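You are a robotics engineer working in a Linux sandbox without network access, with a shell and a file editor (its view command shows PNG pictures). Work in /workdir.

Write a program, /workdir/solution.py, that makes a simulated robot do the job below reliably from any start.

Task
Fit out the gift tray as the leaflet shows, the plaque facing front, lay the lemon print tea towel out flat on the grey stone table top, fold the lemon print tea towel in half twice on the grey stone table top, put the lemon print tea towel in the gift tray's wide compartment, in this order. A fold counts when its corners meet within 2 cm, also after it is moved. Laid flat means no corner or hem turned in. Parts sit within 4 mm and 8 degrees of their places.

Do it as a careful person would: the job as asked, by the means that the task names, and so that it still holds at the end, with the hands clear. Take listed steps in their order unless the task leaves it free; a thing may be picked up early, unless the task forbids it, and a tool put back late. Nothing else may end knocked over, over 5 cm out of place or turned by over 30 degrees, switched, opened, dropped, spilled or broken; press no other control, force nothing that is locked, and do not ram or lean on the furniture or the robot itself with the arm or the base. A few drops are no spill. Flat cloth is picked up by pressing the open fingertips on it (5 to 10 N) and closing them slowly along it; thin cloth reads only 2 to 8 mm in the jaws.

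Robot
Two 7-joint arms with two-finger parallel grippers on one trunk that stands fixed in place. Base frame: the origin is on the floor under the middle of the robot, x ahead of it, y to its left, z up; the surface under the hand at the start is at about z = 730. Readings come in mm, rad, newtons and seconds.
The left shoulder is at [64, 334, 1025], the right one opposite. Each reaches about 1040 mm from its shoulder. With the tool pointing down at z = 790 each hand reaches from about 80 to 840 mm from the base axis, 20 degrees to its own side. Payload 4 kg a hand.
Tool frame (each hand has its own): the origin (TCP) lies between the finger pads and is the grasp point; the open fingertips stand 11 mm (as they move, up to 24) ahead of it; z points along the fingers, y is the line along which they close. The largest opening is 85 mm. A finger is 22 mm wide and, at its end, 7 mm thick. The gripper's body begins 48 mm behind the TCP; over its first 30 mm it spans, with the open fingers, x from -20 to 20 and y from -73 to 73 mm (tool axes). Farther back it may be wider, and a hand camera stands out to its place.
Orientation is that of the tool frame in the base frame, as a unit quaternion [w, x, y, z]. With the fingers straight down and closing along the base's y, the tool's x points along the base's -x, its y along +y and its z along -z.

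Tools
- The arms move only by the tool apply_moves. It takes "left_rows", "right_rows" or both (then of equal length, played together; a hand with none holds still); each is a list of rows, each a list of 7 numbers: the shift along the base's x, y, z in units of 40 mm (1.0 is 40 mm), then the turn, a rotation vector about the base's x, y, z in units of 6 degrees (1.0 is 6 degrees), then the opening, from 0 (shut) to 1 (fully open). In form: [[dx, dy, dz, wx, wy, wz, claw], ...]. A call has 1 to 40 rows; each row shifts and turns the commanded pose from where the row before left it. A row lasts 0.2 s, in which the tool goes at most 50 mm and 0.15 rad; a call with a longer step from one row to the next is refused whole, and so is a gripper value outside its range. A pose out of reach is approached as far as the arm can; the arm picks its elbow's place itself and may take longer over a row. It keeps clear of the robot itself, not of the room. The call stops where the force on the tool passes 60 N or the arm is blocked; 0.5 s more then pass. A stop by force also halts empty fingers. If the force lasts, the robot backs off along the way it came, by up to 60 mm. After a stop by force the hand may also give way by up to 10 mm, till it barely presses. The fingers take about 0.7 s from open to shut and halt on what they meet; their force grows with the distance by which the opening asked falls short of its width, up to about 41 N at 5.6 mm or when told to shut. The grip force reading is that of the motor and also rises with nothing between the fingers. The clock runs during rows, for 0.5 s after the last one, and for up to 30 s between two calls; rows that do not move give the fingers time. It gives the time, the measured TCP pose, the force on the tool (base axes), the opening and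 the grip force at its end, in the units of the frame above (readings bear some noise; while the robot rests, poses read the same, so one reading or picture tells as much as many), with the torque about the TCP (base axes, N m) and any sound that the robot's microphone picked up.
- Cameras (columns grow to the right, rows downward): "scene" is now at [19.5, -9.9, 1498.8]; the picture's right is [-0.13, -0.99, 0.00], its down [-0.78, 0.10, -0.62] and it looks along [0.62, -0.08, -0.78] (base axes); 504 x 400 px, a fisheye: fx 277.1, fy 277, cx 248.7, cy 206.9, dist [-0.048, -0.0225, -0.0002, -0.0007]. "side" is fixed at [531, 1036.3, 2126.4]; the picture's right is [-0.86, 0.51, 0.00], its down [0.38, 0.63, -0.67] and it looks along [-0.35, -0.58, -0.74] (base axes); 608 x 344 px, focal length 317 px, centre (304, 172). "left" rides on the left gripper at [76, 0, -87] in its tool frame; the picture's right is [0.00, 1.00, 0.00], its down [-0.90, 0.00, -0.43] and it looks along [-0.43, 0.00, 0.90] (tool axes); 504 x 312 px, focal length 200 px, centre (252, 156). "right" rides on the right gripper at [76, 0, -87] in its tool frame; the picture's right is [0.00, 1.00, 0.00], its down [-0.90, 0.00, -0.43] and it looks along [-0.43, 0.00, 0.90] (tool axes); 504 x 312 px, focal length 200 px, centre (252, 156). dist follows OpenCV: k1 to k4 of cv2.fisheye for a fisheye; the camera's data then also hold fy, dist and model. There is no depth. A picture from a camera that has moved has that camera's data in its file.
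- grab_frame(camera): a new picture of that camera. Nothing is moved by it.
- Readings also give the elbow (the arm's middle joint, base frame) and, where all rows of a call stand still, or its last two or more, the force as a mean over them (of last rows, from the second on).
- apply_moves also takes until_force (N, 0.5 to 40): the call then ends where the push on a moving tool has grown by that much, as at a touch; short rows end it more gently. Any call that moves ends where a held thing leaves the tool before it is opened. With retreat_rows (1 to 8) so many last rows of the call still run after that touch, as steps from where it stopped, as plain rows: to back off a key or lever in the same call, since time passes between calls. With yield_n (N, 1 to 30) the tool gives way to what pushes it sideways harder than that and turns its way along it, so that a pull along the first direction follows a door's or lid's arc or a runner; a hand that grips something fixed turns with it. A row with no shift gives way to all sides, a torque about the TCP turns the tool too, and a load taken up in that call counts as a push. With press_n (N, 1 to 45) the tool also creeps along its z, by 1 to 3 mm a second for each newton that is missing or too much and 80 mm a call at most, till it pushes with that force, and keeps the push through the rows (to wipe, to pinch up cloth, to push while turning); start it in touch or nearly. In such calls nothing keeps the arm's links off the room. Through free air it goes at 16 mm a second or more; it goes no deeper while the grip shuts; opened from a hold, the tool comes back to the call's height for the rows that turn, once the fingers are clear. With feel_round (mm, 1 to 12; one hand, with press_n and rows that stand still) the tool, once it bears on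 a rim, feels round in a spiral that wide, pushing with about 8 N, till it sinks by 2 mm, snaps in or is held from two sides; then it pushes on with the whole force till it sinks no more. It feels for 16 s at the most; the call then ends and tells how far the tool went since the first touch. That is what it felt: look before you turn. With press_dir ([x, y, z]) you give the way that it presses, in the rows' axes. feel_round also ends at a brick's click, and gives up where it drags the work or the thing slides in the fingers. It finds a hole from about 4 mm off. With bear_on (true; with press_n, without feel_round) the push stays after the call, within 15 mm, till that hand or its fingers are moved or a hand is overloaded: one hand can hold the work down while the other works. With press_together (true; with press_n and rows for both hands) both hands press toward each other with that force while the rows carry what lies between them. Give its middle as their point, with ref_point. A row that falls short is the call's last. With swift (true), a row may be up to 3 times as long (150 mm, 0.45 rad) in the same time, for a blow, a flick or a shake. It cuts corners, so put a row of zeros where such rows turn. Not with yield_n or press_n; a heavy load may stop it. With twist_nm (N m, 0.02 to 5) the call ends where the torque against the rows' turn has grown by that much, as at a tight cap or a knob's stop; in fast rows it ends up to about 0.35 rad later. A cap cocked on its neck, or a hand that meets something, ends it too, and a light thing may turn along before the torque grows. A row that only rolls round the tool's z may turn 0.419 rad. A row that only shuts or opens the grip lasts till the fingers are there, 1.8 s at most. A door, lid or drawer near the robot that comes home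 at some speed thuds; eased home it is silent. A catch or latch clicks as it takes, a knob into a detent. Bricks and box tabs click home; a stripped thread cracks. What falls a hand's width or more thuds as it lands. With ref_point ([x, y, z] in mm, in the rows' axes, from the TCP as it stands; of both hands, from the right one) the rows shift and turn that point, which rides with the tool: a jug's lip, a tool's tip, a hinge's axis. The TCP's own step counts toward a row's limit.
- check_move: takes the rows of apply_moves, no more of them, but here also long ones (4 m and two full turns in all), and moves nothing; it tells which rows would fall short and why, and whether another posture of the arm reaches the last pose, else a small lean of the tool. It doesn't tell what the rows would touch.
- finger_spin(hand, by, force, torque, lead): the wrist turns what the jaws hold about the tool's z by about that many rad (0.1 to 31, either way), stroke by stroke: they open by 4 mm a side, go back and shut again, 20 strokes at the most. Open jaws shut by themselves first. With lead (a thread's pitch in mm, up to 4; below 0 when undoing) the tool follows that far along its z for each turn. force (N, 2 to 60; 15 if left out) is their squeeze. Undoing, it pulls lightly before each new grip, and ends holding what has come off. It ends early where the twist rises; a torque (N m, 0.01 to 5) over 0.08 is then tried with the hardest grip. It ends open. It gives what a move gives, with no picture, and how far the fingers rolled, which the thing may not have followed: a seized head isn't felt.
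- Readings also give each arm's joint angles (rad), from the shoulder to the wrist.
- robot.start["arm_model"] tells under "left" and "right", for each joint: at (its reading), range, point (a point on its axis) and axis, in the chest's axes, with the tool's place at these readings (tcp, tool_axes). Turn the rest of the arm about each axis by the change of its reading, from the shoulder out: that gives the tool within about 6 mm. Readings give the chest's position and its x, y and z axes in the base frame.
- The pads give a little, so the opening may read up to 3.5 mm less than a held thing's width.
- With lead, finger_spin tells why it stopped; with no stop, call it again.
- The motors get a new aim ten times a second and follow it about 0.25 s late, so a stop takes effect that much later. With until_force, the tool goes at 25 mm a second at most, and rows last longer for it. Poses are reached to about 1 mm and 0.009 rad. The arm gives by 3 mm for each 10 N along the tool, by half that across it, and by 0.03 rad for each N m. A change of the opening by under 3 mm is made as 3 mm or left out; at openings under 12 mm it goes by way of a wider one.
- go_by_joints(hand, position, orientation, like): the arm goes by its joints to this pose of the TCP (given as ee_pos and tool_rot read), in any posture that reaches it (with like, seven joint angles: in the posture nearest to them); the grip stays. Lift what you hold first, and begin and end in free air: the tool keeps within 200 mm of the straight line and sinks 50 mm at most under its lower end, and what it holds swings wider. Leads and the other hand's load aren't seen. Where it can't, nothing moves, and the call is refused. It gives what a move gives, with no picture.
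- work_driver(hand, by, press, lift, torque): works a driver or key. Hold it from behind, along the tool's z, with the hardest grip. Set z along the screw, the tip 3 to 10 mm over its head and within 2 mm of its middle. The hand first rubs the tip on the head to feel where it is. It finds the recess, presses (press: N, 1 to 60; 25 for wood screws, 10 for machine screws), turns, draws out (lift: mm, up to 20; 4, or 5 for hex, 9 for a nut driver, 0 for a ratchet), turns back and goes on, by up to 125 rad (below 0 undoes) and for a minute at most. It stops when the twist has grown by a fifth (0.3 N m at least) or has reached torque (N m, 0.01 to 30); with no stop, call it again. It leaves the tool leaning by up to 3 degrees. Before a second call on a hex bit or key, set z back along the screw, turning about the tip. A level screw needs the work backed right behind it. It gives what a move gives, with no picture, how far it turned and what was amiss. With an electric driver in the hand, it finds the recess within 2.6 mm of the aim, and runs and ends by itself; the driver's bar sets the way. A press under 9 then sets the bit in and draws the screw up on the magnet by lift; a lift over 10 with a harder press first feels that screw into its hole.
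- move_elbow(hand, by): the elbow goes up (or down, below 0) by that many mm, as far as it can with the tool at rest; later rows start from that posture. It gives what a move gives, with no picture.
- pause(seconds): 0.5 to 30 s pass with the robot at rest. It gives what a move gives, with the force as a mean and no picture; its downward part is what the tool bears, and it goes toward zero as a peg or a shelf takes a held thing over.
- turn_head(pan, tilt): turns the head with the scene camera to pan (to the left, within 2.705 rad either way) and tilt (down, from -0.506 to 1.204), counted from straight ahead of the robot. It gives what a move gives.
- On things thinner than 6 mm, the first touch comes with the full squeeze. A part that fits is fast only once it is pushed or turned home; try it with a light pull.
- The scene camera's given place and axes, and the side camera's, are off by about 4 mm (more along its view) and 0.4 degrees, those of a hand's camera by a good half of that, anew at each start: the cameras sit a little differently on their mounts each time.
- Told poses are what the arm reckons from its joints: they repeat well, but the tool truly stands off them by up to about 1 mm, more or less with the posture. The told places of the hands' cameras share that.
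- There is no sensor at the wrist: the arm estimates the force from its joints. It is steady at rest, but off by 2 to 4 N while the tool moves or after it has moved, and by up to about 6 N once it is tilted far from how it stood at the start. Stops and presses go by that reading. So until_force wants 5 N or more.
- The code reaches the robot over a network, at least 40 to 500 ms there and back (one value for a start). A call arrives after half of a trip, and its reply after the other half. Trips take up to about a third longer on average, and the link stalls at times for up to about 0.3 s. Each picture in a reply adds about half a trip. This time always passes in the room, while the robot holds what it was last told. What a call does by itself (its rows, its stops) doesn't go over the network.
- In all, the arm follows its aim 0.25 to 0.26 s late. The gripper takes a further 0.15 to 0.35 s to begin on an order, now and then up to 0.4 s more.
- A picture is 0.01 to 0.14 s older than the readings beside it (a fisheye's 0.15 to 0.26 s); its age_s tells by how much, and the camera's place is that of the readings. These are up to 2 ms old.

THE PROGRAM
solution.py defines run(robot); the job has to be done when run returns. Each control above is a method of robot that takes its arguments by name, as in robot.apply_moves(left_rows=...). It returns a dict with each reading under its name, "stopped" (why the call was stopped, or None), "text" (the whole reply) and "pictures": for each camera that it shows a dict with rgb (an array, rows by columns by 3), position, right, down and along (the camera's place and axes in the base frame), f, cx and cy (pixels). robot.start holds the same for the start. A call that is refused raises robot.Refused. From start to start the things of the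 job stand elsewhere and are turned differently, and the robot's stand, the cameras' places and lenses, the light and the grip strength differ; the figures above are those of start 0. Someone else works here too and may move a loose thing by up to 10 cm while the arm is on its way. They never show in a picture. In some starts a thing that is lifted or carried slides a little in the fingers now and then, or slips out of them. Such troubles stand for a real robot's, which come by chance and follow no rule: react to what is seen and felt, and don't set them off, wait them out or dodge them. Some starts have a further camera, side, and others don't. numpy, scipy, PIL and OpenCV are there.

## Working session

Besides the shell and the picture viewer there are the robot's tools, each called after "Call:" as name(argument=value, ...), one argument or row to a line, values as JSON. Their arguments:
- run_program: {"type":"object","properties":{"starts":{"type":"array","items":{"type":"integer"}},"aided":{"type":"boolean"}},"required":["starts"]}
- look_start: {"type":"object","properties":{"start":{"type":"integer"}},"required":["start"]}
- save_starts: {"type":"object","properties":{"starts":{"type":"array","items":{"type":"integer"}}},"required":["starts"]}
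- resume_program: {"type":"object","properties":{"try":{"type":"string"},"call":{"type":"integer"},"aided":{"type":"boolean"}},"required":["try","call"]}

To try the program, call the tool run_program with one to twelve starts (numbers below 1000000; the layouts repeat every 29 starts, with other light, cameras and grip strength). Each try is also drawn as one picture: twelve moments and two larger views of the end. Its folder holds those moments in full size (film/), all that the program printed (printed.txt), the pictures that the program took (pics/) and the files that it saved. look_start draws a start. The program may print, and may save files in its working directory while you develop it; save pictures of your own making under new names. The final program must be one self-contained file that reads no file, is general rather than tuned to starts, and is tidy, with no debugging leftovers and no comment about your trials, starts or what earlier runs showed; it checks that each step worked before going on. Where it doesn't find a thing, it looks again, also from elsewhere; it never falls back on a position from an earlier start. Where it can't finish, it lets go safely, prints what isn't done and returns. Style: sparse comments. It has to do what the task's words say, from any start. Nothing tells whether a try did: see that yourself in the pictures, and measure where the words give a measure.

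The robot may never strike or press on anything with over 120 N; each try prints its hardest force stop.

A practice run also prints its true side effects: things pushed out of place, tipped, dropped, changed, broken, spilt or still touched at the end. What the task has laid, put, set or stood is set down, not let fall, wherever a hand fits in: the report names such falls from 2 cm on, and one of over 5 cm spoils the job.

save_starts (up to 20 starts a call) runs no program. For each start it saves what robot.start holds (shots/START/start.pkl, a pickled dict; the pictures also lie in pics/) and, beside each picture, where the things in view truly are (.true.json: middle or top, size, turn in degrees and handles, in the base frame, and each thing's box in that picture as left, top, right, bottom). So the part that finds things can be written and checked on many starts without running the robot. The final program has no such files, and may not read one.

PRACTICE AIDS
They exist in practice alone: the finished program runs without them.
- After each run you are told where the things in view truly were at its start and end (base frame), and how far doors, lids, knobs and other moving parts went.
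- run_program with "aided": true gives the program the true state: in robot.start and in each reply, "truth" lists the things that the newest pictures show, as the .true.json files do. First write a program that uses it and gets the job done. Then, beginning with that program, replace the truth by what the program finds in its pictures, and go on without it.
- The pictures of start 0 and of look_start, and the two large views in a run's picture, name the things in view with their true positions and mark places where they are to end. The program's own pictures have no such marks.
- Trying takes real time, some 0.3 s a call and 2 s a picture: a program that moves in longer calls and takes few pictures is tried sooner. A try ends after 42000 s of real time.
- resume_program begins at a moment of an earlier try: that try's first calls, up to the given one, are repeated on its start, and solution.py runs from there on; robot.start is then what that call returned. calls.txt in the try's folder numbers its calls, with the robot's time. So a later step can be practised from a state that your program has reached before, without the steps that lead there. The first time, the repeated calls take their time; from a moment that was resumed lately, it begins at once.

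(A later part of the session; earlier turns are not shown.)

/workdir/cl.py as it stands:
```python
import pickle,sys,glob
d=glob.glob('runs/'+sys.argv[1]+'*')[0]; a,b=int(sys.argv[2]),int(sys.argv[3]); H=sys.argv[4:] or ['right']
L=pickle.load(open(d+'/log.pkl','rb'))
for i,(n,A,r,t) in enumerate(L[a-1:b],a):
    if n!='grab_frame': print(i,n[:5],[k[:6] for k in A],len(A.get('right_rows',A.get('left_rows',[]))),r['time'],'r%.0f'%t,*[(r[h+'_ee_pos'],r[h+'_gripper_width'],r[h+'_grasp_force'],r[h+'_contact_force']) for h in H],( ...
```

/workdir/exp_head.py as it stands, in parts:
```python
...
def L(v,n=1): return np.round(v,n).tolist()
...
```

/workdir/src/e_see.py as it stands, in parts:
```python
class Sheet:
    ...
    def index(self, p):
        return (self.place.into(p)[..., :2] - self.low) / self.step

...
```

```bash
cd /workdir && cat src/c_arm.py src/h_parts.py src/f_fit.py | head -500; cat lib.py
```

```text
UPPER_ARM, FOREARM, HAND_LENGTH = 421.0, 314.0, 310.0


class Place:
    """A frame: an origin, a heading, and how far its z is tilted toward that heading."""

    def __init__(self, origin, yaw, tilt=0.0, R=None):
        self.origin = np.array(origin, float)
        self.R = Rotation.from_euler("ZY", [yaw, tilt], degrees=True).as_matrix() if R is None else R
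        self.yaw = float(wrap(heading(self.R[:, 1]) - 90))
        self.tilt = float(np.degrees(np.arccos(np.clip(self.R[2, 2], -1, 1))))

    def inner(self, point, yaw=0.0):
        return Place(self.out(point), self.yaw + yaw)

    def moved(self, change):
        """Shifted along and turned about the base's axes (mm, degrees)."""
        return Place(self.origin + change[:3], 0, R=cv2.Rodrigues(np.radians(change[3:]))[0] @ self.R)

    def out(self, points):
        return np.asarray(points, float) @ self.R.T + self.origin

    def into(self, points):
        return (np.asarray(points, float) - self.origin) @ self.R


def box(place, low, high):
    """Signed distance to a box given in a frame."""
    middle, half = (np.add(low, high)) / 2, (np.subtract(high, low)) / 2

    def distance(points):
        d = np.abs(place.into(points) - middle) - half
        return np.linalg.norm(np.maximum(d, 0), axis=-1) + np.minimum(d.max(-1), 0)
    return distance


def easel(place, low, high, lean):
    """A box whose face toward -y leans back."""
    block, normal = box(place, low, high), turn([1, 0, 0], -lean) @ [0, -1, 0]
    return lambda points: np.maximum(block(points), (place.into(points) - [0, low[1], 0]) @ normal)


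def post(foot, radius, height):
    """Signed distance to an upright cylinder."""
    def distance(points):
        d = points - foot
        d = np.stack([np.hypot(d[..., 0], d[..., 1]) - radius, d[..., 2] - height], -1)
        return np.linalg.norm(np.maximum(d, 0), axis=-1) + np.minimum(d.max(-1), 0)
    return distance


def spheres(middles, radii):
    """Signed distance to a set of spheres."""
    return lambda points: (np.linalg.norm(points[..., None, :] - middles, axis=-1) - radii).min(-1)


def tip_ahead(opening):
    return 11 + 13.5 * np.sqrt(max(1 - (opening / JAW) ** 2.2, 0))


def hand_balls(opening):
    """Spheres (x, y, z, radius) that cover a hand, in its tool frame."""
    w, tip = opening / 2, tip_ahead(opening)
    half = [(x, w + 3.5, tip - z, 3.5) for x in (-7.5, 0, 7.5) for z in (3.5, 11, 19)]
    half += [(x, w + 7, tip - 30, 7) for x in (-6, 6)] + [(x, w + 10, tip - 45, 12) for x in (-7, 7)]
    knuckle = 52 + opening * 0.11
    half += [(x, (w + 10 + knuckle) / 2, tip - 60, 12) for x in (-8, 8)]
    half += [(x, y, z, 12) for x in (-8, 8) for y in (knuckle, 30) for z in (-60, -78)] + [(58, 26, -160, 20)]
    balls = half + [(x, -y, z, r) for x, y, z, r in half]
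    balls += [(0, 0, -66, 18), (0, 0, -105, 39), (0, 0, -135, 40), (78, 0, -100, 22), (55, 0, -115, 18)]
    return np.array(balls + [(0, 0, z, 48) for z in (-170, -205, -240, -275, -310)])


def split(R):
    """The yaw of the camera side and the lean, as a level rotation vector."""
    axis = np.cross(-UP, R[:, 2])
    lean = unit(axis) * np.arctan2(norm(axis), -R[2, 2])
    return heading(Rotation.from_rotvec(-lean).apply(R[:, 0])), lean


def joined(yaw, lean):
    return Rotation.from_rotvec(lean).as_matrix() @ tool(yaw)


class Arm:
    """What one arm can reach with its elbow up."""

    def __init__(self, hand, start):
        points = np.array(start["arm_model"][hand]["point"]) + start["chest position"]
        self.hand, self.shoulder = hand, at(points[0], points[1][2])

    def azimuth(self, p):
        return heading(p - self.shoulder)

    def elbow(self, wrist):
        line = wrist - self.shoulder
        d = np.clip(np.linalg.norm(line, axis=-1, keepdims=True), 120, UPPER_ARM + FOREARM - 0.1)
        along = (d * d + UPPER_ARM ** 2 - FOREARM ** 2) / (2 * d)
        line = unit(line)
        return self.shoulder + along * line + np.sqrt(UPPER_ARM ** 2 - along ** 2) * unit(UP - line * line[..., 2:])

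    def strain(self, p, R):
        """0 for an easy pose; from 1 on, a joint is too near its end. Takes arrays of poses too."""
        angle = lambda a, b: np.degrees(np.arccos(np.clip((a * b).sum(-1), -1, 1)))
        wrist = p - HAND_LENGTH * R[..., 2]
        out = wrist - self.shoulder
        fore, side = unit(wrist - self.elbow(wrist)), unit(np.cross(UP, out))
        hinge = unit(np.cross(fore, R[..., 2]) + 0.1 * side)
        hinge = hinge * np.where((hinge * side).sum(-1, keepdims=True) > 0, 1, -1)
        d, radius = np.linalg.norm(out, axis=-1), np.linalg.norm(out[..., :2], axis=-1)
        return np.max([0 * d, (d - 685) / 35, (315 - d) / 45, (220 - radius) / 70, (angle(fore, R[..., 2]) - 95) / 14,
                       (angle(-hinge, R[..., 1]) - 135) / 28, (angle(hinge, side) - 55) / 35], axis=0)

    def balls(self, p, R, opening):
        hand = hand_balls(opening)
        wrist = p - HAND_LENGTH * R[:, 2]
        elbow = self.elbow(wrist)
        links = np.vstack([np.linspace(wrist, elbow, 6)[1:], np.linspace(elbow, self.shoulder, 7)[1:]])
        return np.vstack([hand[:, :3] @ R.T + p, links]), np.r_[hand[:, 3], np.full(len(links), 55.0)]

    def eased(self, point, R, ahead=0.0, axis=None, most=76):
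        """The pose that puts a point this far ahead of the TCP in its place, leant from R no more than is needed."""
        axis = direction(self.azimuth(point) - 90) if axis is None else axis
        leans = np.arange(-most, most + 1, 2.0)
        Rs = Rotation.from_rotvec(np.radians(leans)[:, None] * axis).as_matrix() @ R
        ps = point - ahead * Rs[..., 2]
        k = np.argmin(np.maximum(self.strain(ps, Rs), 0.5) + np.abs(leans) / 2000)
        return ps[k], Rs[k]

    def bend(self, p, R):
        """Above 0 where the hand is bent down from the forearm."""
        wrist = p - HAND_LENGTH * R[:, 2]
        return np.cross(unit(wrist - self.elbow(wrist)), R[:, 2]) @ direction(self.azimuth(wrist) + 90)

    def between(self, a, b):
        """Poses between a and b that keep the wrist off the shoulder, and its joints off their ends."""
        ends = []
        for p, R in (a, b):
            wrist = p - HAND_LENGTH * R[:, 2]
            yaw, lean = split(turn(UP, -self.azimuth(wrist)) @ R)
            ends.append(np.r_[wrist[:2] - self.shoulder[:2], p[2], lean[:2], yaw, min(norm((wrist - self.shoulder)[:2]), 360)])
        poses = self.through(ends)
        if len({self.bend(*pose) > 0 for pose in [a, b] + poses}) > 1:
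            upright = np.array([1, 1, 1, 0, 1, 1, 1])
            poses = self.through([ends[0], ends[0] * upright, ends[1] * upright, ends[1]])
        return poses

    def through(self, states):
        """Poses through states of wrist x and y, height, sideways and forward lean, yaw, and least radius of the wrist."""
        poses = []
        for a, b in zip(states, states[1:]):
            n = int(max(norm((b - a)[:3]) / 10, norm((b - a)[3:5]) / 0.03, abs(b - a)[5] / 2)) + 1
            for x, y, z, sideways, forward, yaw, least in np.linspace(a, b, n, endpoint=False):
                R = turn(UP, heading((x, y))) @ joined(yaw, (sideways, forward, 0))
                wrist = self.shoulder + unit((x, y, 0)) * max(np.hypot(x, y), least)
                poses.append((at(wrist + HAND_LENGTH * R[:, 2], z), R))
        return poses[1:]


FITS = "right"
SLIDE, SPIN, FREE = (0, 1), (0, 1, 5), (0, 1, 2, 3, 4, 5)


def ranked(scored):
    return sorted(scored, key=lambda pair: -pair[1])


def lathe(*profile):
    """Pieces (corner points, coloured) of a turned body, from rows of (height, radius, coloured above)."""
    circles = [(np.array([at(r * direction(a), z) for a in range(0, 360, 15)]), shown) for z, r, shown in profile]
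    return [(np.vstack([a, b]), shown) for (a, shown), (b, _) in zip(circles, circles[1:])]


def painted(canvas, pic, corner, place, pieces):
    """Draws convex pieces, the nearest last, on a cut-out of a picture that is three times enlarged."""
    canvas, eye = canvas.copy(), place.into(pic["position"])[2]
    uv = (project(pic, place.out([points for points, _ in pieces])) - corner) * 3 + 1
    for k in np.argsort([-abs(points[:, 2].mean() - eye) for points, _ in pieces]):
        cv2.fillConvexPoly(canvas, cv2.convexHull(np.round(16 * uv[k].clip(-3000, 3000)).astype(np.int32)), pieces[k][1], shift=4)
    return canvas


def plaque_print():
    """Spots on the plaque's face and their colours: a lemon, leaves and a word within a dark border."""
    y, z = grid_of(np.arange(-29, 29.5), np.arange(-16, 29.5)).T
    colours = np.tile([1.0, 0.95, 0.85], (len(y), 1))
    green, yellow = (0.2, 0.45, 0.15), (1.0, 0.85, 0.15)
    for a, b, wide, high, colour in ((-11.5, 7.5, 4, 7, green), (-9.5, 24, 6, 4, green), (9.5, 17, 5, 6, green),
                                     (3.3, 9.5, 7.5, 11.5, yellow), (0, -10, 19, 3, (0.7, 0.68, 0.68))):
        colours[np.hypot((y - a) / wide, (z - b) / high) < 1] = colour
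    colours[np.maximum(abs(y), z) == 28] = (0.2, 0.2, 0.4)
    colours = ndimage.gaussian_filter(colours.reshape(59, -1, 3), (0.8, 1.3, 0)).reshape(-1, 3)
    return np.c_[0 * y + 2, y, z], colours - colours.mean(0)


class Part:
    """A thing that goes into the tray. Its frame is at its middle, with z up and a plate's face toward x."""

    enough = 0.77
    patches = [(False, (0, 0, 24)), (False, (0, 0, 10)), (True, (0, 0, 0)), (True, (0, 0, -11))]

    def __init__(self, name, colour, half, pieces, grip, seat, seat_yaw=0, lying=90, sunk=(8, INSERT_TOP)):
        self.name, self.colour, self.half, self.pieces = name, colour, np.array(half, float), pieces
        self.grip, self.seat, self.seat_yaw, self.lying = grip * UP, at(seat, sunk[0] + half[2]), seat_yaw, lying
        self.round, self.depth = half[0] == half[1], sunk[1] - sunk[0]
        self.corners = grid_of(*[(-1, 1)] * 3) * self.half

    def resting(self, ground, yaw, lying=False):
        return Place(ground + min(self.half[0], 19.3) * UP, yaw, self.lying) if lying else Place(ground + self.half[2] * UP, yaw)

    def solid(self, place):
        if self.round and place.tilt < 10:
            return post(place.origin, self.half[0], self.half[2])
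        return box(place, -self.half, self.half)

    def across(self, side):
        return 2 * self.half[0 if side % 180 else 1]

    def likeness(self, pic):
        if self.colour not in pic:
            pic[self.colour] = likeness(pic["colour"], self.colour) * pic["free"]
        return pic[self.colour]

    def judge(self, pic, near, tray):
        """A score, up to 1, for how well the part at a place close to this one explains the picture."""
        uv = project(pic, near.out(self.corners + 10 * np.sign(self.corners)))
        size = pic["free"].shape[::-1]
        low, high = np.clip(uv.min(0), 0, size).astype(int), np.clip(uv.max(0), 0, size).astype(int)
        if (high - low).min() < 4:
            return lambda place: 0.0
        seen, free = (image[low[1]:high[1], low[0]:high[0]] for image in (self.likeness(pic), pic["free"]))
        blank = np.zeros(3 * np.array(seen.shape), np.float32)
        if self.round:
            blank = painted(blank, pic, low, tray.inner(at(self.seat, INSERT_TOP)), RING) * seen.repeat(3, 0).repeat(3, 1)
        seen = cv2.GaussianBlur(seen - blank[1::3, 1::3], (0, 0), 0.9)

        def score(place):
            drawn = cv2.resize(painted(blank, pic, low, place, self.pieces) - blank, seen.shape[::-1], interpolation=cv2.INTER_AREA)
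            drawn = cv2.GaussianBlur(drawn * free, (0, 0), 0.9)
            return (drawn * seen).sum() / np.sqrt(((drawn ** 2).sum() + 1) * ((seen ** 2).sum() + 1))
        return score


class Plaque(Part):
    enough = 0.64
    patches = [(lying, (2, 3.3, 9.5)) for lying in (False, True)]
    spots, colours = plaque_print()

    def judge(self, pic, near, tray):
        def score(place):
            eye = unit(place.into(pic["position"]))
            uv = project(pic, place.out(self.spots)).astype(np.float32)[None]
            free = cv2.remap(pic["free"], uv, None, cv2.INTER_NEAREST)[0] > 0
            if eye[0] < 0.2 or free.mean() < 0.6:
                return 0.0
            seen = cv2.remap(pic["colour"], uv, None, cv2.INTER_LINEAR)[0, free]
            return float(unit((seen - seen.mean(0)).ravel()) @ unit(self.colours[free].ravel()))
        return score


RING = lathe((0, RING_RADIUS + 2, 1), (0, 14, 0), (0.1, 14, 0))
CUP = lathe((-26, 13, 1), (-14, 15, 1), (3, 18.5, 0), (19, 19.6, 1), (26, 20.3, 1)) + lathe((26, 17.3, 0), (26, 17.3, 0))
LEMON = lathe((-25, 15, 1), (-13, 16, 1), (-5, 18.7, 1), (3, 19.5, 1), (11, 17.7, 1), (18, 13, 1), (24, 5, 1))
SLAT = [(grid_of((-3, 3), (-133, 133), (-23, 23)), 1)]
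DIVIDER = Part("divider", "brown", (3, 133, 23), SLAT, 11, GROOVES, sunk=(TRAY_FLOOR, TRAY_TOP))
PLAQUE = Plaque("plaque", "yellow", (2, 30, 30), [], 22, SLOT, -90, lying=-90)
CANDLE = Part("candle", "orange", (19.5, 19.5, 25), LEMON, 6, RINGS["orange"])
CUPS = [Part(colour + " cup", colour, (20.3, 20.3, 26), CUP, 14, RINGS[colour], lying=79) for colour in ("green", "yellow", "blue")]
PARTS = [DIVIDER, PLAQUE, CANDLE] + CUPS


class Finder(Surveyor):
    """Finds the parts, standing or lying."""

    def __init__(self, robot):
        super().__init__(robot)
        self.places = {}

    def note(self, part, place):
        self.places[part], self.solids[part.name] = place, [part.solid(place)]

    def seat(self, part):
        return self.tray.inner(part.seat, part.seat_yaw)

    def rest(self, part, p, yaw=0.0, lying=False):
        """Where a part over p would rest."""
        seat = self.seat(part).origin
        if norm(at(p, seat[2]) - seat) < 9 and not lying:
            return Place(at(p, seat[2]), yaw)
        board, tray = (place.into(at(p, 0))[:2] for place in (self.board, self.tray))
        if all(abs(tray) < (142, 130)):
            top = INSERT_TOP if tray[0] > 58 else TRAY_FLOOR
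        else:
            top = BOARD_TOP * all(abs(board) < BOARD_HALF + 7 * (not lying))
        return part.resting(at(p, self.floor() + top), yaw, lying)

    def fitted(self, pics, part, place, freedom=None):
        """The place near this one that explains the pictures best, and its score."""
        judges = [part.judge(pic, place, self.tray) for pic in pics]
        freedom = freedom or (SLIDE if part.round and place.tilt < 10 else SPIN)
        axes = (np.eye(6) * np.repeat([1, 57 / part.half.max()], 3))[list(freedom)]
        misfit = lambda x: -np.mean([judge(place.moved(x @ axes)) for judge in judges])
        start = min(grid_of(*[range(-6, 7, 3)] * 2) @ np.eye(2, len(axes)), key=misfit)
        simplex = start + 2.5 * np.eye(len(axes) + 1, len(axes))
        best = minimize(misfit, start, method="Nelder-Mead", options=dict(initial_simplex=simplex, xatol=0.08, fatol=1, maxfev=60 * len(axes)))
        return place.moved(best.x @ axes), -best.fun

    def guesses(self, pic, part):
        """Places at which the part would give the patches of its colour."""
        on_table = box(self.table, (0, -TABLE_HALF, 0), (640, TABLE_HALF + 20, 99))(on_level(pic, pixels(pic), self.floor() + 25)) < 0
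        mask = (part.likeness(pic) > 0.4) & on_table
        if part not in CUPS:
            mask = opened(mask, 1 + (part is CANDLE))
        for blob in blobs(near(mask, 2), 60):
            outline = cv2.convexHull(pixels(pic)[blob & mask].astype(np.float32))[:, 0]
            spot = on_level(pic, outline.mean(0), self.floor() + 25)
            for lying, patch in part.patches:
                spots = on_level(pic, outline, self.rest(part, spot, 0, lying).out(patch)[2])
                middle, sides, yaw = cv2.minAreaRect(spots[:, :2].astype(np.float32))
                yaws = [yaw + 90 * (sides[0] > sides[1])] if part is DIVIDER else range(0, 360, 360 if part.round and not lying else 20)
                if max(sides) > 0.45 * part.half.max():
                    places = [self.rest(part, middle, yaw, lying) for yaw in yaws]
                    yield [place.moved(np.r_[at(-place.R @ patch, 0), 0, 0, 0]) for place in places]

    def sightings(self, pic, part):
        """Places at which the part may rest, with their scores, the likeliest first. The towel's lemons resemble a lying yellow cup."""
        found = []
        for places in self.guesses(pic, part):
            judge = part.judge(pic, places[0], self.tray)
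            found.append(ranked((place, judge(place)) for place in places)[0])
        found = [self.fitted([pic], part, place) for place, _ in ranked(found)[:10]]
        return ranked((place, score - 0.15 * (part is CUPS[1] and place.tilt > 45)) for place, score in found)

    def take_stock(self, pic, parts):
        for part in parts:
            for place, score in self.sightings(pic, part)[:1] if part.round else ():
                if score > part.enough:
                    self.note(part, place)

    def peer(self, part, place, eye):
        """From two slanting close looks, the place of a part that may lean or lie on something, and its score."""
        facing = part is PLAQUE and place.tilt < 45
        middle = place.yaw + 180 if facing else self.arm[FITS].azimuth(place.origin)
        swings = np.array([70, 50, 90, 30, 110, 10, -20]) / (1 + facing)
        pics = [self.look(FITS, place.origin, 210, middle + side * swings, 52 if facing else 30) for side in (-1, 1)]
        turned = [place.R]
        if part is not PLAQUE:
            turned += [Place(UP, place.yaw + yaw, tilt).R for tilt in range(0, 181, 20) for yaw in range(0, 360, 30 if part.round else 360)]
        found, ray = [], (eye - place.origin) / (eye - place.origin)[2]
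        for rise in range(-16, 49, 8):
            places = [Place(place.origin + rise * ray, 0, R=R) for R in turned]
            judges = [part.judge(pic, places[0], self.tray) for pic in pics]
            found += ranked((each, sum(judge(each) for judge in judges)) for each in places)[:2]
        place, score = ranked(self.fitted(pics, part, each, FREE) for each, _ in ranked(found)[:5])[0]
        yaws = [place.yaw, place.yaw + 180, heading(place.R[:, 2]), heading(-place.R[:, 2])]
        rests = [self.rest(part, place.origin, yaw, place.tilt > 45) for yaw in yaws]
        return ranked([(place, score - 0.03)] + [self.fitted(pics, part, each) for each in rests])[0]

    def suspects(self, part, last):
        """Where the part may be, each with the place it was seen from: near its last place first, then all over the table."""
        if part is PLAQUE:
            yield self.places[part], self.places[part].origin + UP
        u, v, _ = np.clip(self.table.into(last), [170, -380, 0], [380, 420, 0])
        for spot in ((v, u), (330, 200), (60, 200), (-200, 200), (-400, 200), (480, 250), (150, 420), (-150, 420)):
            with suppress(Trouble):
                pic = self.overview(*spot, 80 * ramp(spot[0], -400, 0))
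                yield from [(place, pic["position"]) for place, score in self.sightings(pic, part)[:3] if score > 0.68 * part.enough]

    def locate(self, part, last):
        tried = []
        for place, eye in self.suspects(part, last):
            if all(norm(place.origin - spot) > 20 for spot in tried):
                tried.append(place.origin)
                with suppress(Trouble):
                    place, score = self.peer(part, place, eye)
                    if score > part.enough:
                        return self.note(part, place)
        raise Lost(f"the {part.name} is not to be seen")

    def confirmed(self, pic, part, place, within=9.0):
        """The place of a part as a close picture shows it, None if it isn't about there."""
        found, score = self.fitted([pic], part, place)
        return found if score > 0.77 * part.enough and norm(found.origin - place.origin) < within else None

    def centred(self, pic, place):
        """The standing divider, shifted along its length till it lies between the ends of its top edge."""
        ends = np.array([[0, 1, 0], [0, -1, 0]])
        offsets, clear = falls(pic, -pic["colour"][..., 1], place.out((ends + UP) * DIVIDER.half), ends @ place.R.T, 9)
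        return place.inner(offsets @ ends / 2) if clear.all() else place


def sampled(image, uv):
    """Values of an image at pixels; 0 outside it."""
    flat = uv.reshape(-1, 2).astype(np.float32)
    padded = np.resize(flat, (-(-len(flat) // 1024), 1024, 2))
    return cv2.remap(np.asarray(image, np.float32), padded, None, cv2.INTER_LINEAR).ravel()[:len(flat)].reshape(uv.shape[:-1])


def ramp(value, low, high):
    return np.clip((value - low) / (high - low), 0, 1)


def grid_of(*axes):
    return np.stack(np.meshgrid(*axes, indexing="ij"), -1).reshape(-1, len(axes)).astype(float)


def turns(axis, degrees):
    return Rotation.from_rotvec(np.radians(degrees)[:, None] * np.asarray(axis, float)).as_matrix()


def laid_out(guesses, points):
    """Points as they lie in each of the frames (x, y, yaw)."""
    return points @ turns(UP, guesses[:, 2]).transpose(0, 2, 1) + (guesses * [1, 1, 0])[:, None]


def best_of(score, guesses):
    values = np.concatenate([score(part) for part in np.array_split(guesses, len(guesses) // 1500 + 1)])
    return guesses[values.argmax()]


def climb(score, guess, steps, halvings=4):
    """Pattern search for the highest score; gives the place and the score."""
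    moves = grid_of(*[(0, -step, step) for step in steps])
    for _ in range(40):
        values = score(guess + moves)
        guess = guess + moves[values.argmax()]
        if values.argmax() == 0:
            moves, halvings = moves / 2, halvings - 1
            if halvings < 0:
                break
    return guess, float(values.max())


def edge(a, b, normal, count):
    """Probes (point, normal) along a straight edge."""
    return np.c_[np.linspace(a, b, count), np.tile(unit(normal), (count, 1))]


def rectangle(middle, half, counts, outward=1):
    probes = []
    for axis, sign in ((0, 1), (0, -1), (1, 1), (1, -1)):
        out, along = sign * np.eye(3)[axis], np.eye(3)[1 - axis] * (half[1 - axis] - 2)
        probes.append(edge(middle + out * half[axis] - along, middle + out * half[axis] + along, outward * out, counts[axis]))
    return np.vstack(probes)


def contrast(views, place, probes, reach):
    """Scores frames (x, y, yaw within place) by how the images fall across the probes."""
    sides = np.vstack([probes[:, :3] - reach * probes[:, 3:], probes[:, :3] + reach * probes[:, 3:]])

    def score(guesses):
        points, total = place.out(laid_out(guesses, sides)), 0
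        for pic, image in views:
            uv = project(pic, points).reshape(len(guesses), 2, -1, 2)
            values = sampled(image, uv)
            total = total + (np.tanh(3 * (values[:, 0] - values[:, 1])) * sampled(pic["free"], uv).min(1)).mean(1)
        return total / len(views)
    return score


def falls(pic, image, points, normals, reach):
    """Where along each normal the image falls most steeply, and whether it does so clearly and in full view."""
    steps = np.linspace(-reach, reach, 33)
    uv = project(pic, points[:, None] + steps[:, None] * normals[:, None])
    values = sampled(image, uv)
    fall = -ndimage.gaussian_filter1d(values, 2.0, axis=1, order=1, mode="nearest")
    peak = np.maximum(fall - 0.7 * fall.max(1, keepdims=True), 1e-12) * (abs(np.arange(33) - fall.argmax(1)[:, None]) < 6)
    offsets = peak @ steps / peak.sum(1)
    return offsets, (sampled(pic["free"], uv).min(1) > 0.99) & (fall.max(1) > 0.012) & (abs(offsets) < 0.8 * reach)


def snapped(views, place, probes, reaches):
    """Moves a frame till its probes lie on edges; gives it with each view's edge points and which of them fit."""
    for reach in reaches:
        points, normals = place.out(probes[:, :3]), probes[:, 3:] @ place.R.T
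        offsets, clear = map(np.array, zip(*(falls(pic, image, points, normals, reach) for pic, image in views)))
        slope = np.c_[normals[:, :2], np.radians(np.cross(points - place.origin, normals)[:, 2])]
        shift = np.zeros(3)
        for scale in (1, 0.5, 0.25, 0.15, 0.15):
            weight = clear / (1 + ((offsets - slope @ shift) / (scale * reach)) ** 2) ** 2
            shift = np.linalg.solve(slope.T * weight.sum(0) @ slope + 0.3 * np.eye(3), slope.T @ (weight * offsets).sum(0))
        place = Place(place.origin + at(shift, 0), place.yaw + shift[2])
    return place, points + offsets[..., None] * normals, clear & (abs(offsets - slope @ shift) < 0.25 * reach)
import glob,json,pickle,os,sys
exec(''.join(open(f).read() for f in sorted(glob.glob('/workdir/src/[a-y]_*.py'))))
from mont import mont
from truth import truth,start
def loadpic(f):
    p=json.load(open(f[:-4]+'.json'))
    p={k:(np.array(v,float) if isinstance(v,list) else v) for k,v in p.items()}
    p['rgb']=cv2.imread(f)[...,::-1].copy()
    return p
def lastrun(k=-1): return sorted(glob.glob('/workdir/runs/*'),key=lambda f:int(os.path.basename(f).split('_')[0]))[k]
def ortho(pic,c,half,res,z):
    a=np.arange(-half,half,res)
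    X,Y=np.meshgrid(c[0]-a,c[1]-a,indexing='ij')
    uv=project(pic,np.stack([X,Y,X*0+z],-1)).astype(np.float32)
    return cv2.remap(pic['rgb'],uv[...,0],uv[...,1],cv2.INTER_CUBIC)[...,::-1].copy()
def tbl(s):
    T=truth(s%29)['grey stone table top']; y=T['yaw']-90; return Place(at(T['top'],730)-400*direction(y),y)
def rpose(r,h):
    w,x,y,z=r[h+'_tool_rot']; return np.array(r[h+'_ee_pos']),Rotation.from_quat([x,y,z,w]).as_matrix()
class Still:
    def __init__(s,st): s.start=st
def replay(run,cls,s=None):
    """yields (g, camera, prepared picture, log entry) for each grab_frame of a run"""
    s=int(run.split('start')[1]) if s is None else s; g=cls(Still(start(s%29))); L=pickle.load(open(f'/workdir/runs/{run}/log.pkl','rb'))
    fs=[f for f in sorted(glob.glob(f'/workdir/runs/{run}/pics/*.png')) if not os.path.basename(f).startswith('000')]; k=0; out=[]
    for e in L:
        g.now.update(e[2])
        if e[0]=='grab_frame':
            if k<len(fs): out.append((e[1]['camera'],fs[k],dict(g.now),e))
            k+=1
    return g,out
def prep(g,o): g.now=o[2]; return g.prepared(o[0],loadpic(o[1]))
def err(a,b): return np.r_[b.into(a.origin)[:2],wrap(a.yaw-b.yaw)].round(1).tolist() if a is not None else None
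def plc(o): return Place(at(o['centre'],730),o['yaw'])
NAMES={'divider':'tray divider','plaque':'gift plaque','candle':'citrus candle','green cup':'green gift cup','yellow cup':'yellow gift cup','blue cup':'blue gift cup'}
def tagged(run,cls=None):
    """(g, tag, prepared picture getter, truth) for the right camera's pictures of an aided tray run"""
    s=int(run.split('start')[1]); g,F=replay(run,cls or Finder); g.set_table(tbl(s)); L=pickle.load(open(f'/workdir/runs/{run}/log.pkl','rb'))
    g.mount=next((e[2]['mount'] for e in L if 'mount' in e[2]),np.zeros(6)); T=dict(truth(s%29))
    for o in F:
        T.update({t['name']:t for t in o[3][2].get('truth',[])})
        if o[0]!='right': continue
        g.set_tray(plc(T['wooden gift tray'])); g.set_board(plc(T['cup board']))
        if 'right' not in g.grey: prep(g,o)
        yield g,o[3][2].get('tag',('',)),(lambda o=o:remounted(prep(g,o),g.mount)),dict(T)
```

```bash
cd /workdir && python cl.py 033 1 40 left right | cut -c1-230; cat runs/033*/out.txt | cut -c1-200
```

```text
1 apply ['left_r'] 3 615.1 r1 ([543.5, 342.8, 1052.5], 84.8, 0.1, [0.7, -1.0, 0.3]) ([333.2, -99.2, 1001.1], 85.2, 0.1, [0.4, 0.5, 1.7]) 
2 apply ['right_'] 6 617.6 r3 ([543.6, 342.9, 1052.3], 84.8, 0.0, [0.6, -1.3, 0.5]) ([426.2, -1.1, 1006.3], 85.2, 0.1, [-0.7, -1.2, 2.1]) 
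4 apply ['right_'] 20 623.4 r5 ([543.6, 342.9, 1052.3], 84.8, 0.1, [-0.5, -1.1, 0.1]) ([508.6, -108.6, 762.5], 57.2, 0.1, [-0.2, -0.2, 2.2]) 
5 apply ['left_r'] 17 627.5 r4 ([501.4, 78.0, 759.8], 56.8, 0.1, [-0.4, 0.6, 1.5]) ([508.6, -108.6, 762.4], 57.2, 0.0, [-0.3, -0.1, 2.1]) 
6 apply ['left_r', 'until_'] 1 628.9 r5 ([501.8, 77.9, 751.9], 57.2, 0.4, [-0.6, -0.3, 2.9]) ([508.6, -108.6, 762.4], 57.2, 0.1, [-0.3, 0.0, 2.2]) in row 1 (left hand): the force on the tool changed 
7 apply ['left_r', 'press_', 'press_'] 18 638.4 r61 ([501.5, 77.8, 756.2], 5.6, 6.9, [0.2, -1.5, 6.0]) ([508.6, -108.6, 762.4], 57.2, 0.1, [-0.3, 0.0, 2.1]) 
8 apply ['right_', 'until_'] 1 639.8 r11 ([501.4, 77.8, 756.6], 5.6, 6.7, [0.5, -1.1, 1.7]) ([509.6, -108.5, 752.4], 57.2, 0.6, [-0.1, -0.2, 3.6]) in row 1 (right hand): the force on the tool changed
9 apply ['left_r', 'right_', 'press_', 'press_'] 18 644.1 r34 ([496.3, 220.4, 756.4], 5.6, 7.1, [0.7, -3.9, 6.0]) ([502.5, 35.1, 756.6], 4.0, 4.1, [-1.6, -1.5, 7.4]) 
12 apply ['left_r', 'right_'] 10 648.0 r25 ([495.4, 222.8, 940.8], 5.6, 7.2, [0.1, -1.2, 0.0]) ([502.4, 37.1, 939.7], 3.2, 41.8, [-0.1, -1.1, 1.5]) 
13 apply ['left_r', 'right_'] 40 656.6 r74 ([411.2, 123.6, 814.1], 5.2, 6.3, [-0.8, -4.3, -0.1]) ([416.3, -63.1, 813.5], 2.8, 41.5, [-0.5, 0.2, 0.7]) 
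14 apply ['left_r', 'right_'] 5 658.3 r18 ([484.5, 126.6, 766.7], 5.2, 6.0, [-1.5, -3.5, -0.8]) ([489.9, -61.6, 767.6], 2.8, 41.4, [-0.8, -0.2, 1.4]) 
17 apply ['left_r', 'right_'] 4 660.8 r14 ([478.7, 126.2, 773.3], 26.4, 0.1, [0.1, -3.0, -1.0]) ([482.8, -62.0, 773.8], 26.0, 0.1, [-0.2, -1.2, 1.4]) 
18 apply ['left_r', 'right_'] 7 662.9 r8 ([506.1, 127.0, 852.7], 26.4, 0.0, [-1.8, -2.5, 0.4]) ([509.1, -63.2, 853.8], 26.0, 0.1, [-0.2, -1.9, 1.2]) 
21 apply ['right_'] 12 666.6 r4 ([505.7, 126.9, 852.2], 26.4, 0.0, [-1.4, -2.2, 0.7]) ([442.5, -274.2, 975.1], 85.2, 0.0, [0.6, 0.0, 1.0]) 
22 apply ['right_'] 6 668.5 r2 ([505.8, 126.9, 852.2], 26.4, 0.0, [-1.4, -3.0, 0.3]) ([413.8, -451.2, 1026.2], 85.2, 0.2, [0.0, -0.3, 0.8]) 
24 apply ['left_r'] 15 672.8 r8 ([422.3, 542.1, 1077.3], 26.4, 0.0, [-0.4, 0.7, 0.4]) ([414.5, -450.4, 1026.1], 85.2, 0.0, [-0.7, -0.2, 0.5]) 
25 apply ['right_'] 9 675.3 r5 ([422.5, 541.4, 1077.0], 26.4, 0.0, [-1.4, -0.1, 1.0]) ([490.4, -348.4, 797.3], 56.4, 0.1, [-0.3, -0.3, 1.5]) 
26 apply ['right_', 'until_'] 1 677.2 r2 ([422.5, 541.4, 1077.0], 26.4, 0.1, [-1.4, -0.2, 1.0]) ([490.5, -348.6, 765.4], 56.4, 0.0, [-0.5, -0.8, 1.5]) 
27 apply ['right_'] 1 679.0 r3 ([422.5, 541.5, 1077.0], 26.4, 0.1, [-1.4, -0.2, 1.0]) ([490.5, -347.8, 765.5], 6.8, 41.9, [-0.3, 1.6, 1.6]) 
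28 apply ['right_'] 24 684.5 r20 ([422.5, 541.4, 1077.0], 26.4, 0.0, [-1.1, -0.4, 0.6]) ([530.2, -175.9, 766.2], 7.2, 42.0, [1.7, 1.1, 4.0]) 
29 apply ['right_'] 1 685.7 r3 ([422.5, 541.4, 1077.0], 26.4, 0.0, [-1.2, -0.3, 0.6]) ([528.3, -176.7, 765.9], 17.6, 0.1, [-0.5, -1.1, 1.8]) 
30 apply ['right_'] 4 687.2 r2 ([422.5, 541.4, 1077.0], 26.4, 0.0, [-1.0, -0.4, 0.6]) ([528.2, -176.8, 830.0], 17.6, 0.1, [0.4, -1.5, 1.1]) 
31 apply ['right_'] 14 690.6 r7 ([422.5, 541.4, 1077.0], 26.4, 0.1, [-0.5, -0.8, 0.2]) ([420.9, -511.2, 1079.2], 17.6, 0.0, [-0.8, -1.3, 1.8]) 
32 apply ['right_'] 7 692.7 r4 ([422.4, 541.5, 1077.0], 26.4, 0.1, [-0.2, -0.7, 0.7]) ([409.1, -316.6, 1028.7], 85.2, 0.0, [0.8, -0.7, 1.5]) 
34 apply ['left_r'] 8 695.4 r4 ([542.5, 344.1, 1049.6], 85.2, 0.1, [-0.7, -1.3, 0.8]) ([409.3, -317.1, 1028.7], 85.2, 0.0, [0.5, -0.8, 1.3]) 
35 apply ['right_'] 11 698.9 r6 ([542.2, 344.1, 1050.0], 85.2, 0.2, [0.2, -0.2, 0.6]) ([347.4, 26.4, 925.3], 85.2, 0.1, [-0.3, -1.2, 1.9]) 
37 apply ['right_'] 19 703.8 r8 ([542.1, 344.0, 1050.0], 85.2, 0.0, [0.7, -0.9, 0.2]) ([497.2, -55.6, 794.4], 44.4, 0.0, [-0.4, -0.4, 1.4]) 
38 apply ['left_r'] 20 708.4 r9 ([492.0, 138.1, 790.6], 44.4, 0.1, [-0.2, -1.0, 1.2]) ([497.2, -55.7, 794.4], 44.4, 0.0, [-0.9, 0.0, 0.3]) 
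39 move_ ['hand', 'by'] 0 710.1 r3 ([493.1, 137.7, 790.7], 44.4, 0.0, [0.1, -1.2, -0.2]) ([497.2, -55.7, 794.3], 44.4, 0.0, [-0.9, 0.0, 0.3]) 
40 apply ['left_r', 'right_'] 3 711.4 r6 ([492.3, 137.9, 755.6], 44.4, 0.2, [-0.6, -0.3, 1.5]) ([497.1, -55.4, 758.4], 44.4, 0.1, [-1.2, -0.9, 2.0]) 
S1r a=0.50 n=2 c=3 t=618 r=6 [[400, -48, 2], [395, -48, 1], [81, -48, 1], [86, -50, 4]] 0.51 84.8 85.2
held c=11 t=644 r=131 [[372, 86, 2], [369, 86, 1], [100, 104, 1], [106, 104, 5]] 0.43 5.6 4.0
    [3, 7, 264, 267, 270, 273] 758.0
laid c=16 t=658 r=252 [[95, -11, 1], [76, -4, 5], [63, 18, 1], [74, 16, 8]] 0.26 5.2 2.8
    [13, 20, 21, 26, 36, 43] 767.0
up c=20 t=663 r=276 [[95, -11, 1], [75, -4, 5], [63, 19, 1], [73, 17, 9]] 0.28 26.4 26.0
    [13, 22, 22, 26, 37, 44] 752.0
   slid tray seen [1.5, -0.1, -0.0] 182 -25 F 4 
tray [2.2, 0.3, -0.7]
S2r a=0.28 n=1 c=36 t=699 r=349 [[95, -11, 1], [75, -4, 5], [63, 19, 1], [73, 17, 9]] 0.28 85.2 85.2
FOLD2 [173. 252.]
held c=43 t=715 r=409 [[85, -8, 1], [65, 1, 5], [55, 23, 1], [74, 14, 10]] 0.29 0.0 2.8
    [17, 22, 22, 25, 27, 43] 751.0
olution.py", line 1986, in lay_pack
    self.carry(lift.rise(roll=roll), 24)
    ~~~~~~~~~~^^^^^^^^^^^^^^^^^^^^^^^^^^
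  File "solution.py", line 2139, in carry
    super().carry(ways,*a,**k)
    ~~~~~~~~~~~~~^^^^^^^^^^^^^
  File "solution.py", line 2112, in carry
    r=super().carry(ways,*a,**k)
  File "solution.py", line 1807, in carry
    raise Slipped("the towel slips out of the fingers")
<run_path>.Slipped: the towel slips out of the fingers
```

```bash
cd /workdir && cat t17.py; cat > t18.py <<'E'
import pickle,glob,numpy as np
out=[]
for d in sorted(glob.glob('runs/02[2-9]*')+glob.glob('runs/03*')):
    try: L=pickle.load(open(d+'/log.pkl','rb'))
    except Exception: continue
    for i,(n,A,r,t) in enumerate(L):
        if n=='apply_moves' and 'press_n' in A:
            for h in('left','right'):
                rows=A.get(h+'_rows')
                if rows and rows[0][6]>0.3 and rows[-1][6]==0:
                    c=[round(x[6]*85,1) for x in rows]; k=c.index(0)
                    nxt=[(e[2][h+'_gripper_width'],round(e[2][h+'_grasp_force'])) for e in L[i:i+6] if e[0]=='apply_moves' and e[2][h+'_gripper_width']<15]
                    out.append((d[5:],i+1,h[0],c[k-2:k],len(c)-k,nxt[:4]))
print(len(out))
for o in out[::3][:60]: print(*o)
E
python t18.py
```

```text
from cloths import *
for s,sel in {58:(4,8),59:(4,10),61:(3,6),62:(3,),64:(4,9),65:(5,8),66:(3,),69:(4,7),71:(4,8),76:(3,),80:(5,),86:(3,)}.items():
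    for n,g,c,tc in cloths(f'022_start{s}',sel):
        held=g.tip('left'); print(s,n,g.next_corner(c) is not None,[(round(norm(k.tip-held)),round(norm(e-held)),round(float(unit(e-k.tip)@unit(held-e)),1)) for k in c.corners for e in [c.hem(k,1)[-1]] if norm(k.tip-held)>250],end=' | ')
R=tool(90); inward=np.array([-1.,0,0]); slide=-np.sign(R[:,1]@inward); S=R@turn([1,0,0],slide*10); print('\ninner finger rises:',(S[:,1]*np.sign(R[:,1]@inward))[2])
312
022_start58 176 r [9.3, 4.7] 3 [(4.0, 12), (3.2, 9), (2.9, 9), (2.9, 8)]
022_start58 204 r [9.2, 4.6] 3 [(2.3, 38), (2.3, 39), (2.3, 39), (2.3, 39)]
022_start58 234 r [9.2, 4.6] 3 [(4.3, 9), (3.2, 4), (3.2, 4), (3.2, 4)]
022_start58 267 l [9.1, 4.5] 3 [(2.9, 6), (2.9, 6), (2.9, 6)]
022_start58 289 r [9.2, 4.6] 3 [(4.3, 5), (4.3, 5), (4.9, 7)]
022_start59 363 r [9.3, 4.7] 3 [(6.3, 9), (5.1, 24), (5.1, 24), (5.1, 24)]
022_start59 392 r [9.2, 4.6] 3 [(2.7, 5), (2.7, 5), (2.7, 5), (2.7, 5)]
022_start59 422 r [9.3, 4.7] 3 [(3.3, 6), (3.3, 5), (3.3, 5), (3.3, 5)]
022_start59 450 l [9.2, 4.6] 3 [(2.7, 8), (2.7, 8), (2.7, 8), (2.7, 8)]
022_start59 479 r [9.1, 4.5] 3 [(3.3, 5), (2.7, 5), (2.7, 5)]
022_start61 231 r [9.2, 4.6] 3 [(1.7, 6), (0.0, 0)]
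022_start61 260 r [9.2, 4.6] 3 [(2.0, 4), (0.3, 0)]
022_start62 203 r [9.2, 4.6] 3 [(0.0, 2)]
022_start62 236 r [9.2, 4.6] 3 [(2.9, 16), (2.9, 16), (2.9, 16), (2.9, 16)]
022_start62 255 l [9.2, 4.6] 3 [(3.6, 4), (2.5, 39), (2.5, 39), (2.5, 39)]
022_start62 292 l [9.2, 4.6] 3 [(5.1, 24), (4.8, 24), (5.5, 26)]
022_start64 245 r [9.2, 4.6] 3 [(3.8, 8), (3.5, 6), (3.5, 6), (3.5, 6)]
022_start64 271 r [9.6, 4.8] 3 [(2.6, 38), (2.6, 38), (2.6, 38), (2.6, 38)]
022_start64 298 l [9.6, 4.8] 3 [(2.6, 13), (2.6, 13), (2.6, 14), (2.6, 14)]
022_start65 213 r [9.3, 4.7] 3 [(3.9, 12), (2.7, 7), (2.7, 7), (2.7, 7)]
022_start65 241 r [9.2, 4.6] 3 [(3.3, 4), (2.4, 38), (2.4, 38), (2.4, 38)]
022_start65 274 r [9.2, 4.6] 3 [(2.1, 38), (2.1, 38), (2.1, 38), (2.1, 37)]
022_start66 259 r [9.2, 4.6] 3 [(0.0, 2)]
022_start66 281 r [9.1, 4.5] 3 [(2.4, 42), (2.4, 42), (2.4, 42)]
022_start69 190 r [9.3, 4.7] 3 [(4.1, 30), (3.7, 30), (3.7, 30), (3.7, 30)]
022_start69 220 r [9.2, 4.6] 3 [(3.7, 30), (3.3, 30), (3.3, 30), (3.3, 29)]
022_start69 251 r [9.2, 4.6] 3 [(2.2, 7), (2.2, 6), (2.2, 7), (2.2, 6)]
022_start71 223 l [9.2, 4.6] 3 [(2.3, 9), (2.3, 8), (2.3, 9), (2.3, 8)]
022_start71 249 l [9.2, 4.6] 3 [(5.3, 7), (2.8, 32), (2.8, 33), (2.8, 32)]
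022_start71 280 r [9.2, 4.6] 3 [(0.0, 26)]
022_start76 297 r [9.2, 4.6] 3 [(3.1, 34), (3.1, 34), (3.1, 33), (3.1, 34)]
022_start76 322 r [9.6, 4.8] 3 [(2.5, 34), (2.5, 34), (2.5, 34), (2.5, 34)]
022_start76 353 r [9.2, 4.6] 3 [(1.9, 34), (1.9, 34), (1.9, 34), (1.9, 34)]
022_start76 371 r [9.1, 4.5] 3 [(3.1, 4), (2.5, 34), (2.5, 34)]
022_start80 196 r [9.3, 4.7] 3 [(3.2, 10), (2.9, 8), (2.6, 7), (2.6, 7)]
022_start80 222 l [9.2, 4.6] 3 [(2.6, 13), (2.6, 13), (2.6, 13), (2.6, 13)]
022_start80 257 l [9.2, 4.6] 3 [(1.6, 4), (1.3, 2), (0.6, 0), (0.6, 0)]
022_start86 273 r [9.2, 4.6] 3 [(0.0, 2)]
022_start86 296 l [9.2, 4.6] 3 [(2.0, 39), (2.0, 40), (2.0, 39), (2.0, 40)]
022_start86 320 l [9.2, 4.6] 3 [(2.5, 15), (2.5, 15), (2.5, 15), (2.5, 15)]
022_start86 357 l [9.2, 4.6] 3 [(5.3, 40), (5.3, 40), (5.6, 40)]
023_start101 188 l [9.6, 4.8] 3 [(3.2, 17), (3.2, 17), (3.2, 17), (3.2, 18)]
023_start101 218 l [9.6, 4.8] 3 [(3.2, 11), (3.2, 10), (3.2, 11), (3.2, 11)]
023_start101 250 r [9.6, 4.8] 3 [(2.4, 38), (2.4, 37), (2.4, 38), (2.4, 38)]
023_start101 269 l [9.6, 4.8] 3 [(2.4, 38), (2.4, 38), (2.4, 38), (2.4, 38)]
023_start101 299 r [9.6, 4.8] 3 [(2.4, 38), (2.4, 38), (2.4, 38), (2.4, 37)]
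023_start101 317 r [9.1, 4.5] 3 [(6.0, 12), (6.0, 11), (6.4, 13)]
023_start101 348 l [9.2, 4.6] 3 [(11.2, 36), (11.2, 36), (11.2, 35), (11.2, 35)]
023_start101 391 l [9.4, 4.7] 3 [(5.6, 27), (4.0, 38)]
023_start102 230 r [9.6, 4.8] 3 [(2.3, 26), (2.3, 27), (2.3, 27), (2.3, 27)]
023_start102 258 l [9.6, 4.8] 3 [(2.3, 27), (2.3, 27), (2.3, 27), (2.3, 27)]
023_start102 298 r [9.6, 4.8] 3 [(9.8, 22), (3.5, 6), (3.5, 6), (3.5, 7)]
023_start102 324 l [9.6, 4.8] 3 [(5.1, 4), (2.3, 27), (2.3, 26), (2.3, 26)]
023_start102 357 l [9.1, 4.5] 3 [(2.3, 27), (2.3, 26), (2.3, 27)]
023_start102 380 r [9.2, 4.6] 3 [(4.7, 2), (4.7, 3), (4.7, 2), (4.7, 3)]
023_start102 430 r [9.2, 4.6] 3 [(9.4, 26), (9.0, 24)]
023_start103 207 l [9.6, 4.8] 3 [(2.8, 7), (2.8, 7), (2.8, 6), (2.8, 7)]
023_start103 242 r [9.6, 4.8] 3 [(5.2, 2), (2.4, 20), (2.4, 21), (2.4, 20)]
023_start103 273 r [9.6, 4.8] 3 [(2.4, 20), (2.4, 21), (2.4, 20), (2.4, 21)]
023_start103 293 l [9.6, 4.8] 3 [(6.0, 2), (2.4, 21), (2.4, 21), (2.4, 20)]
```

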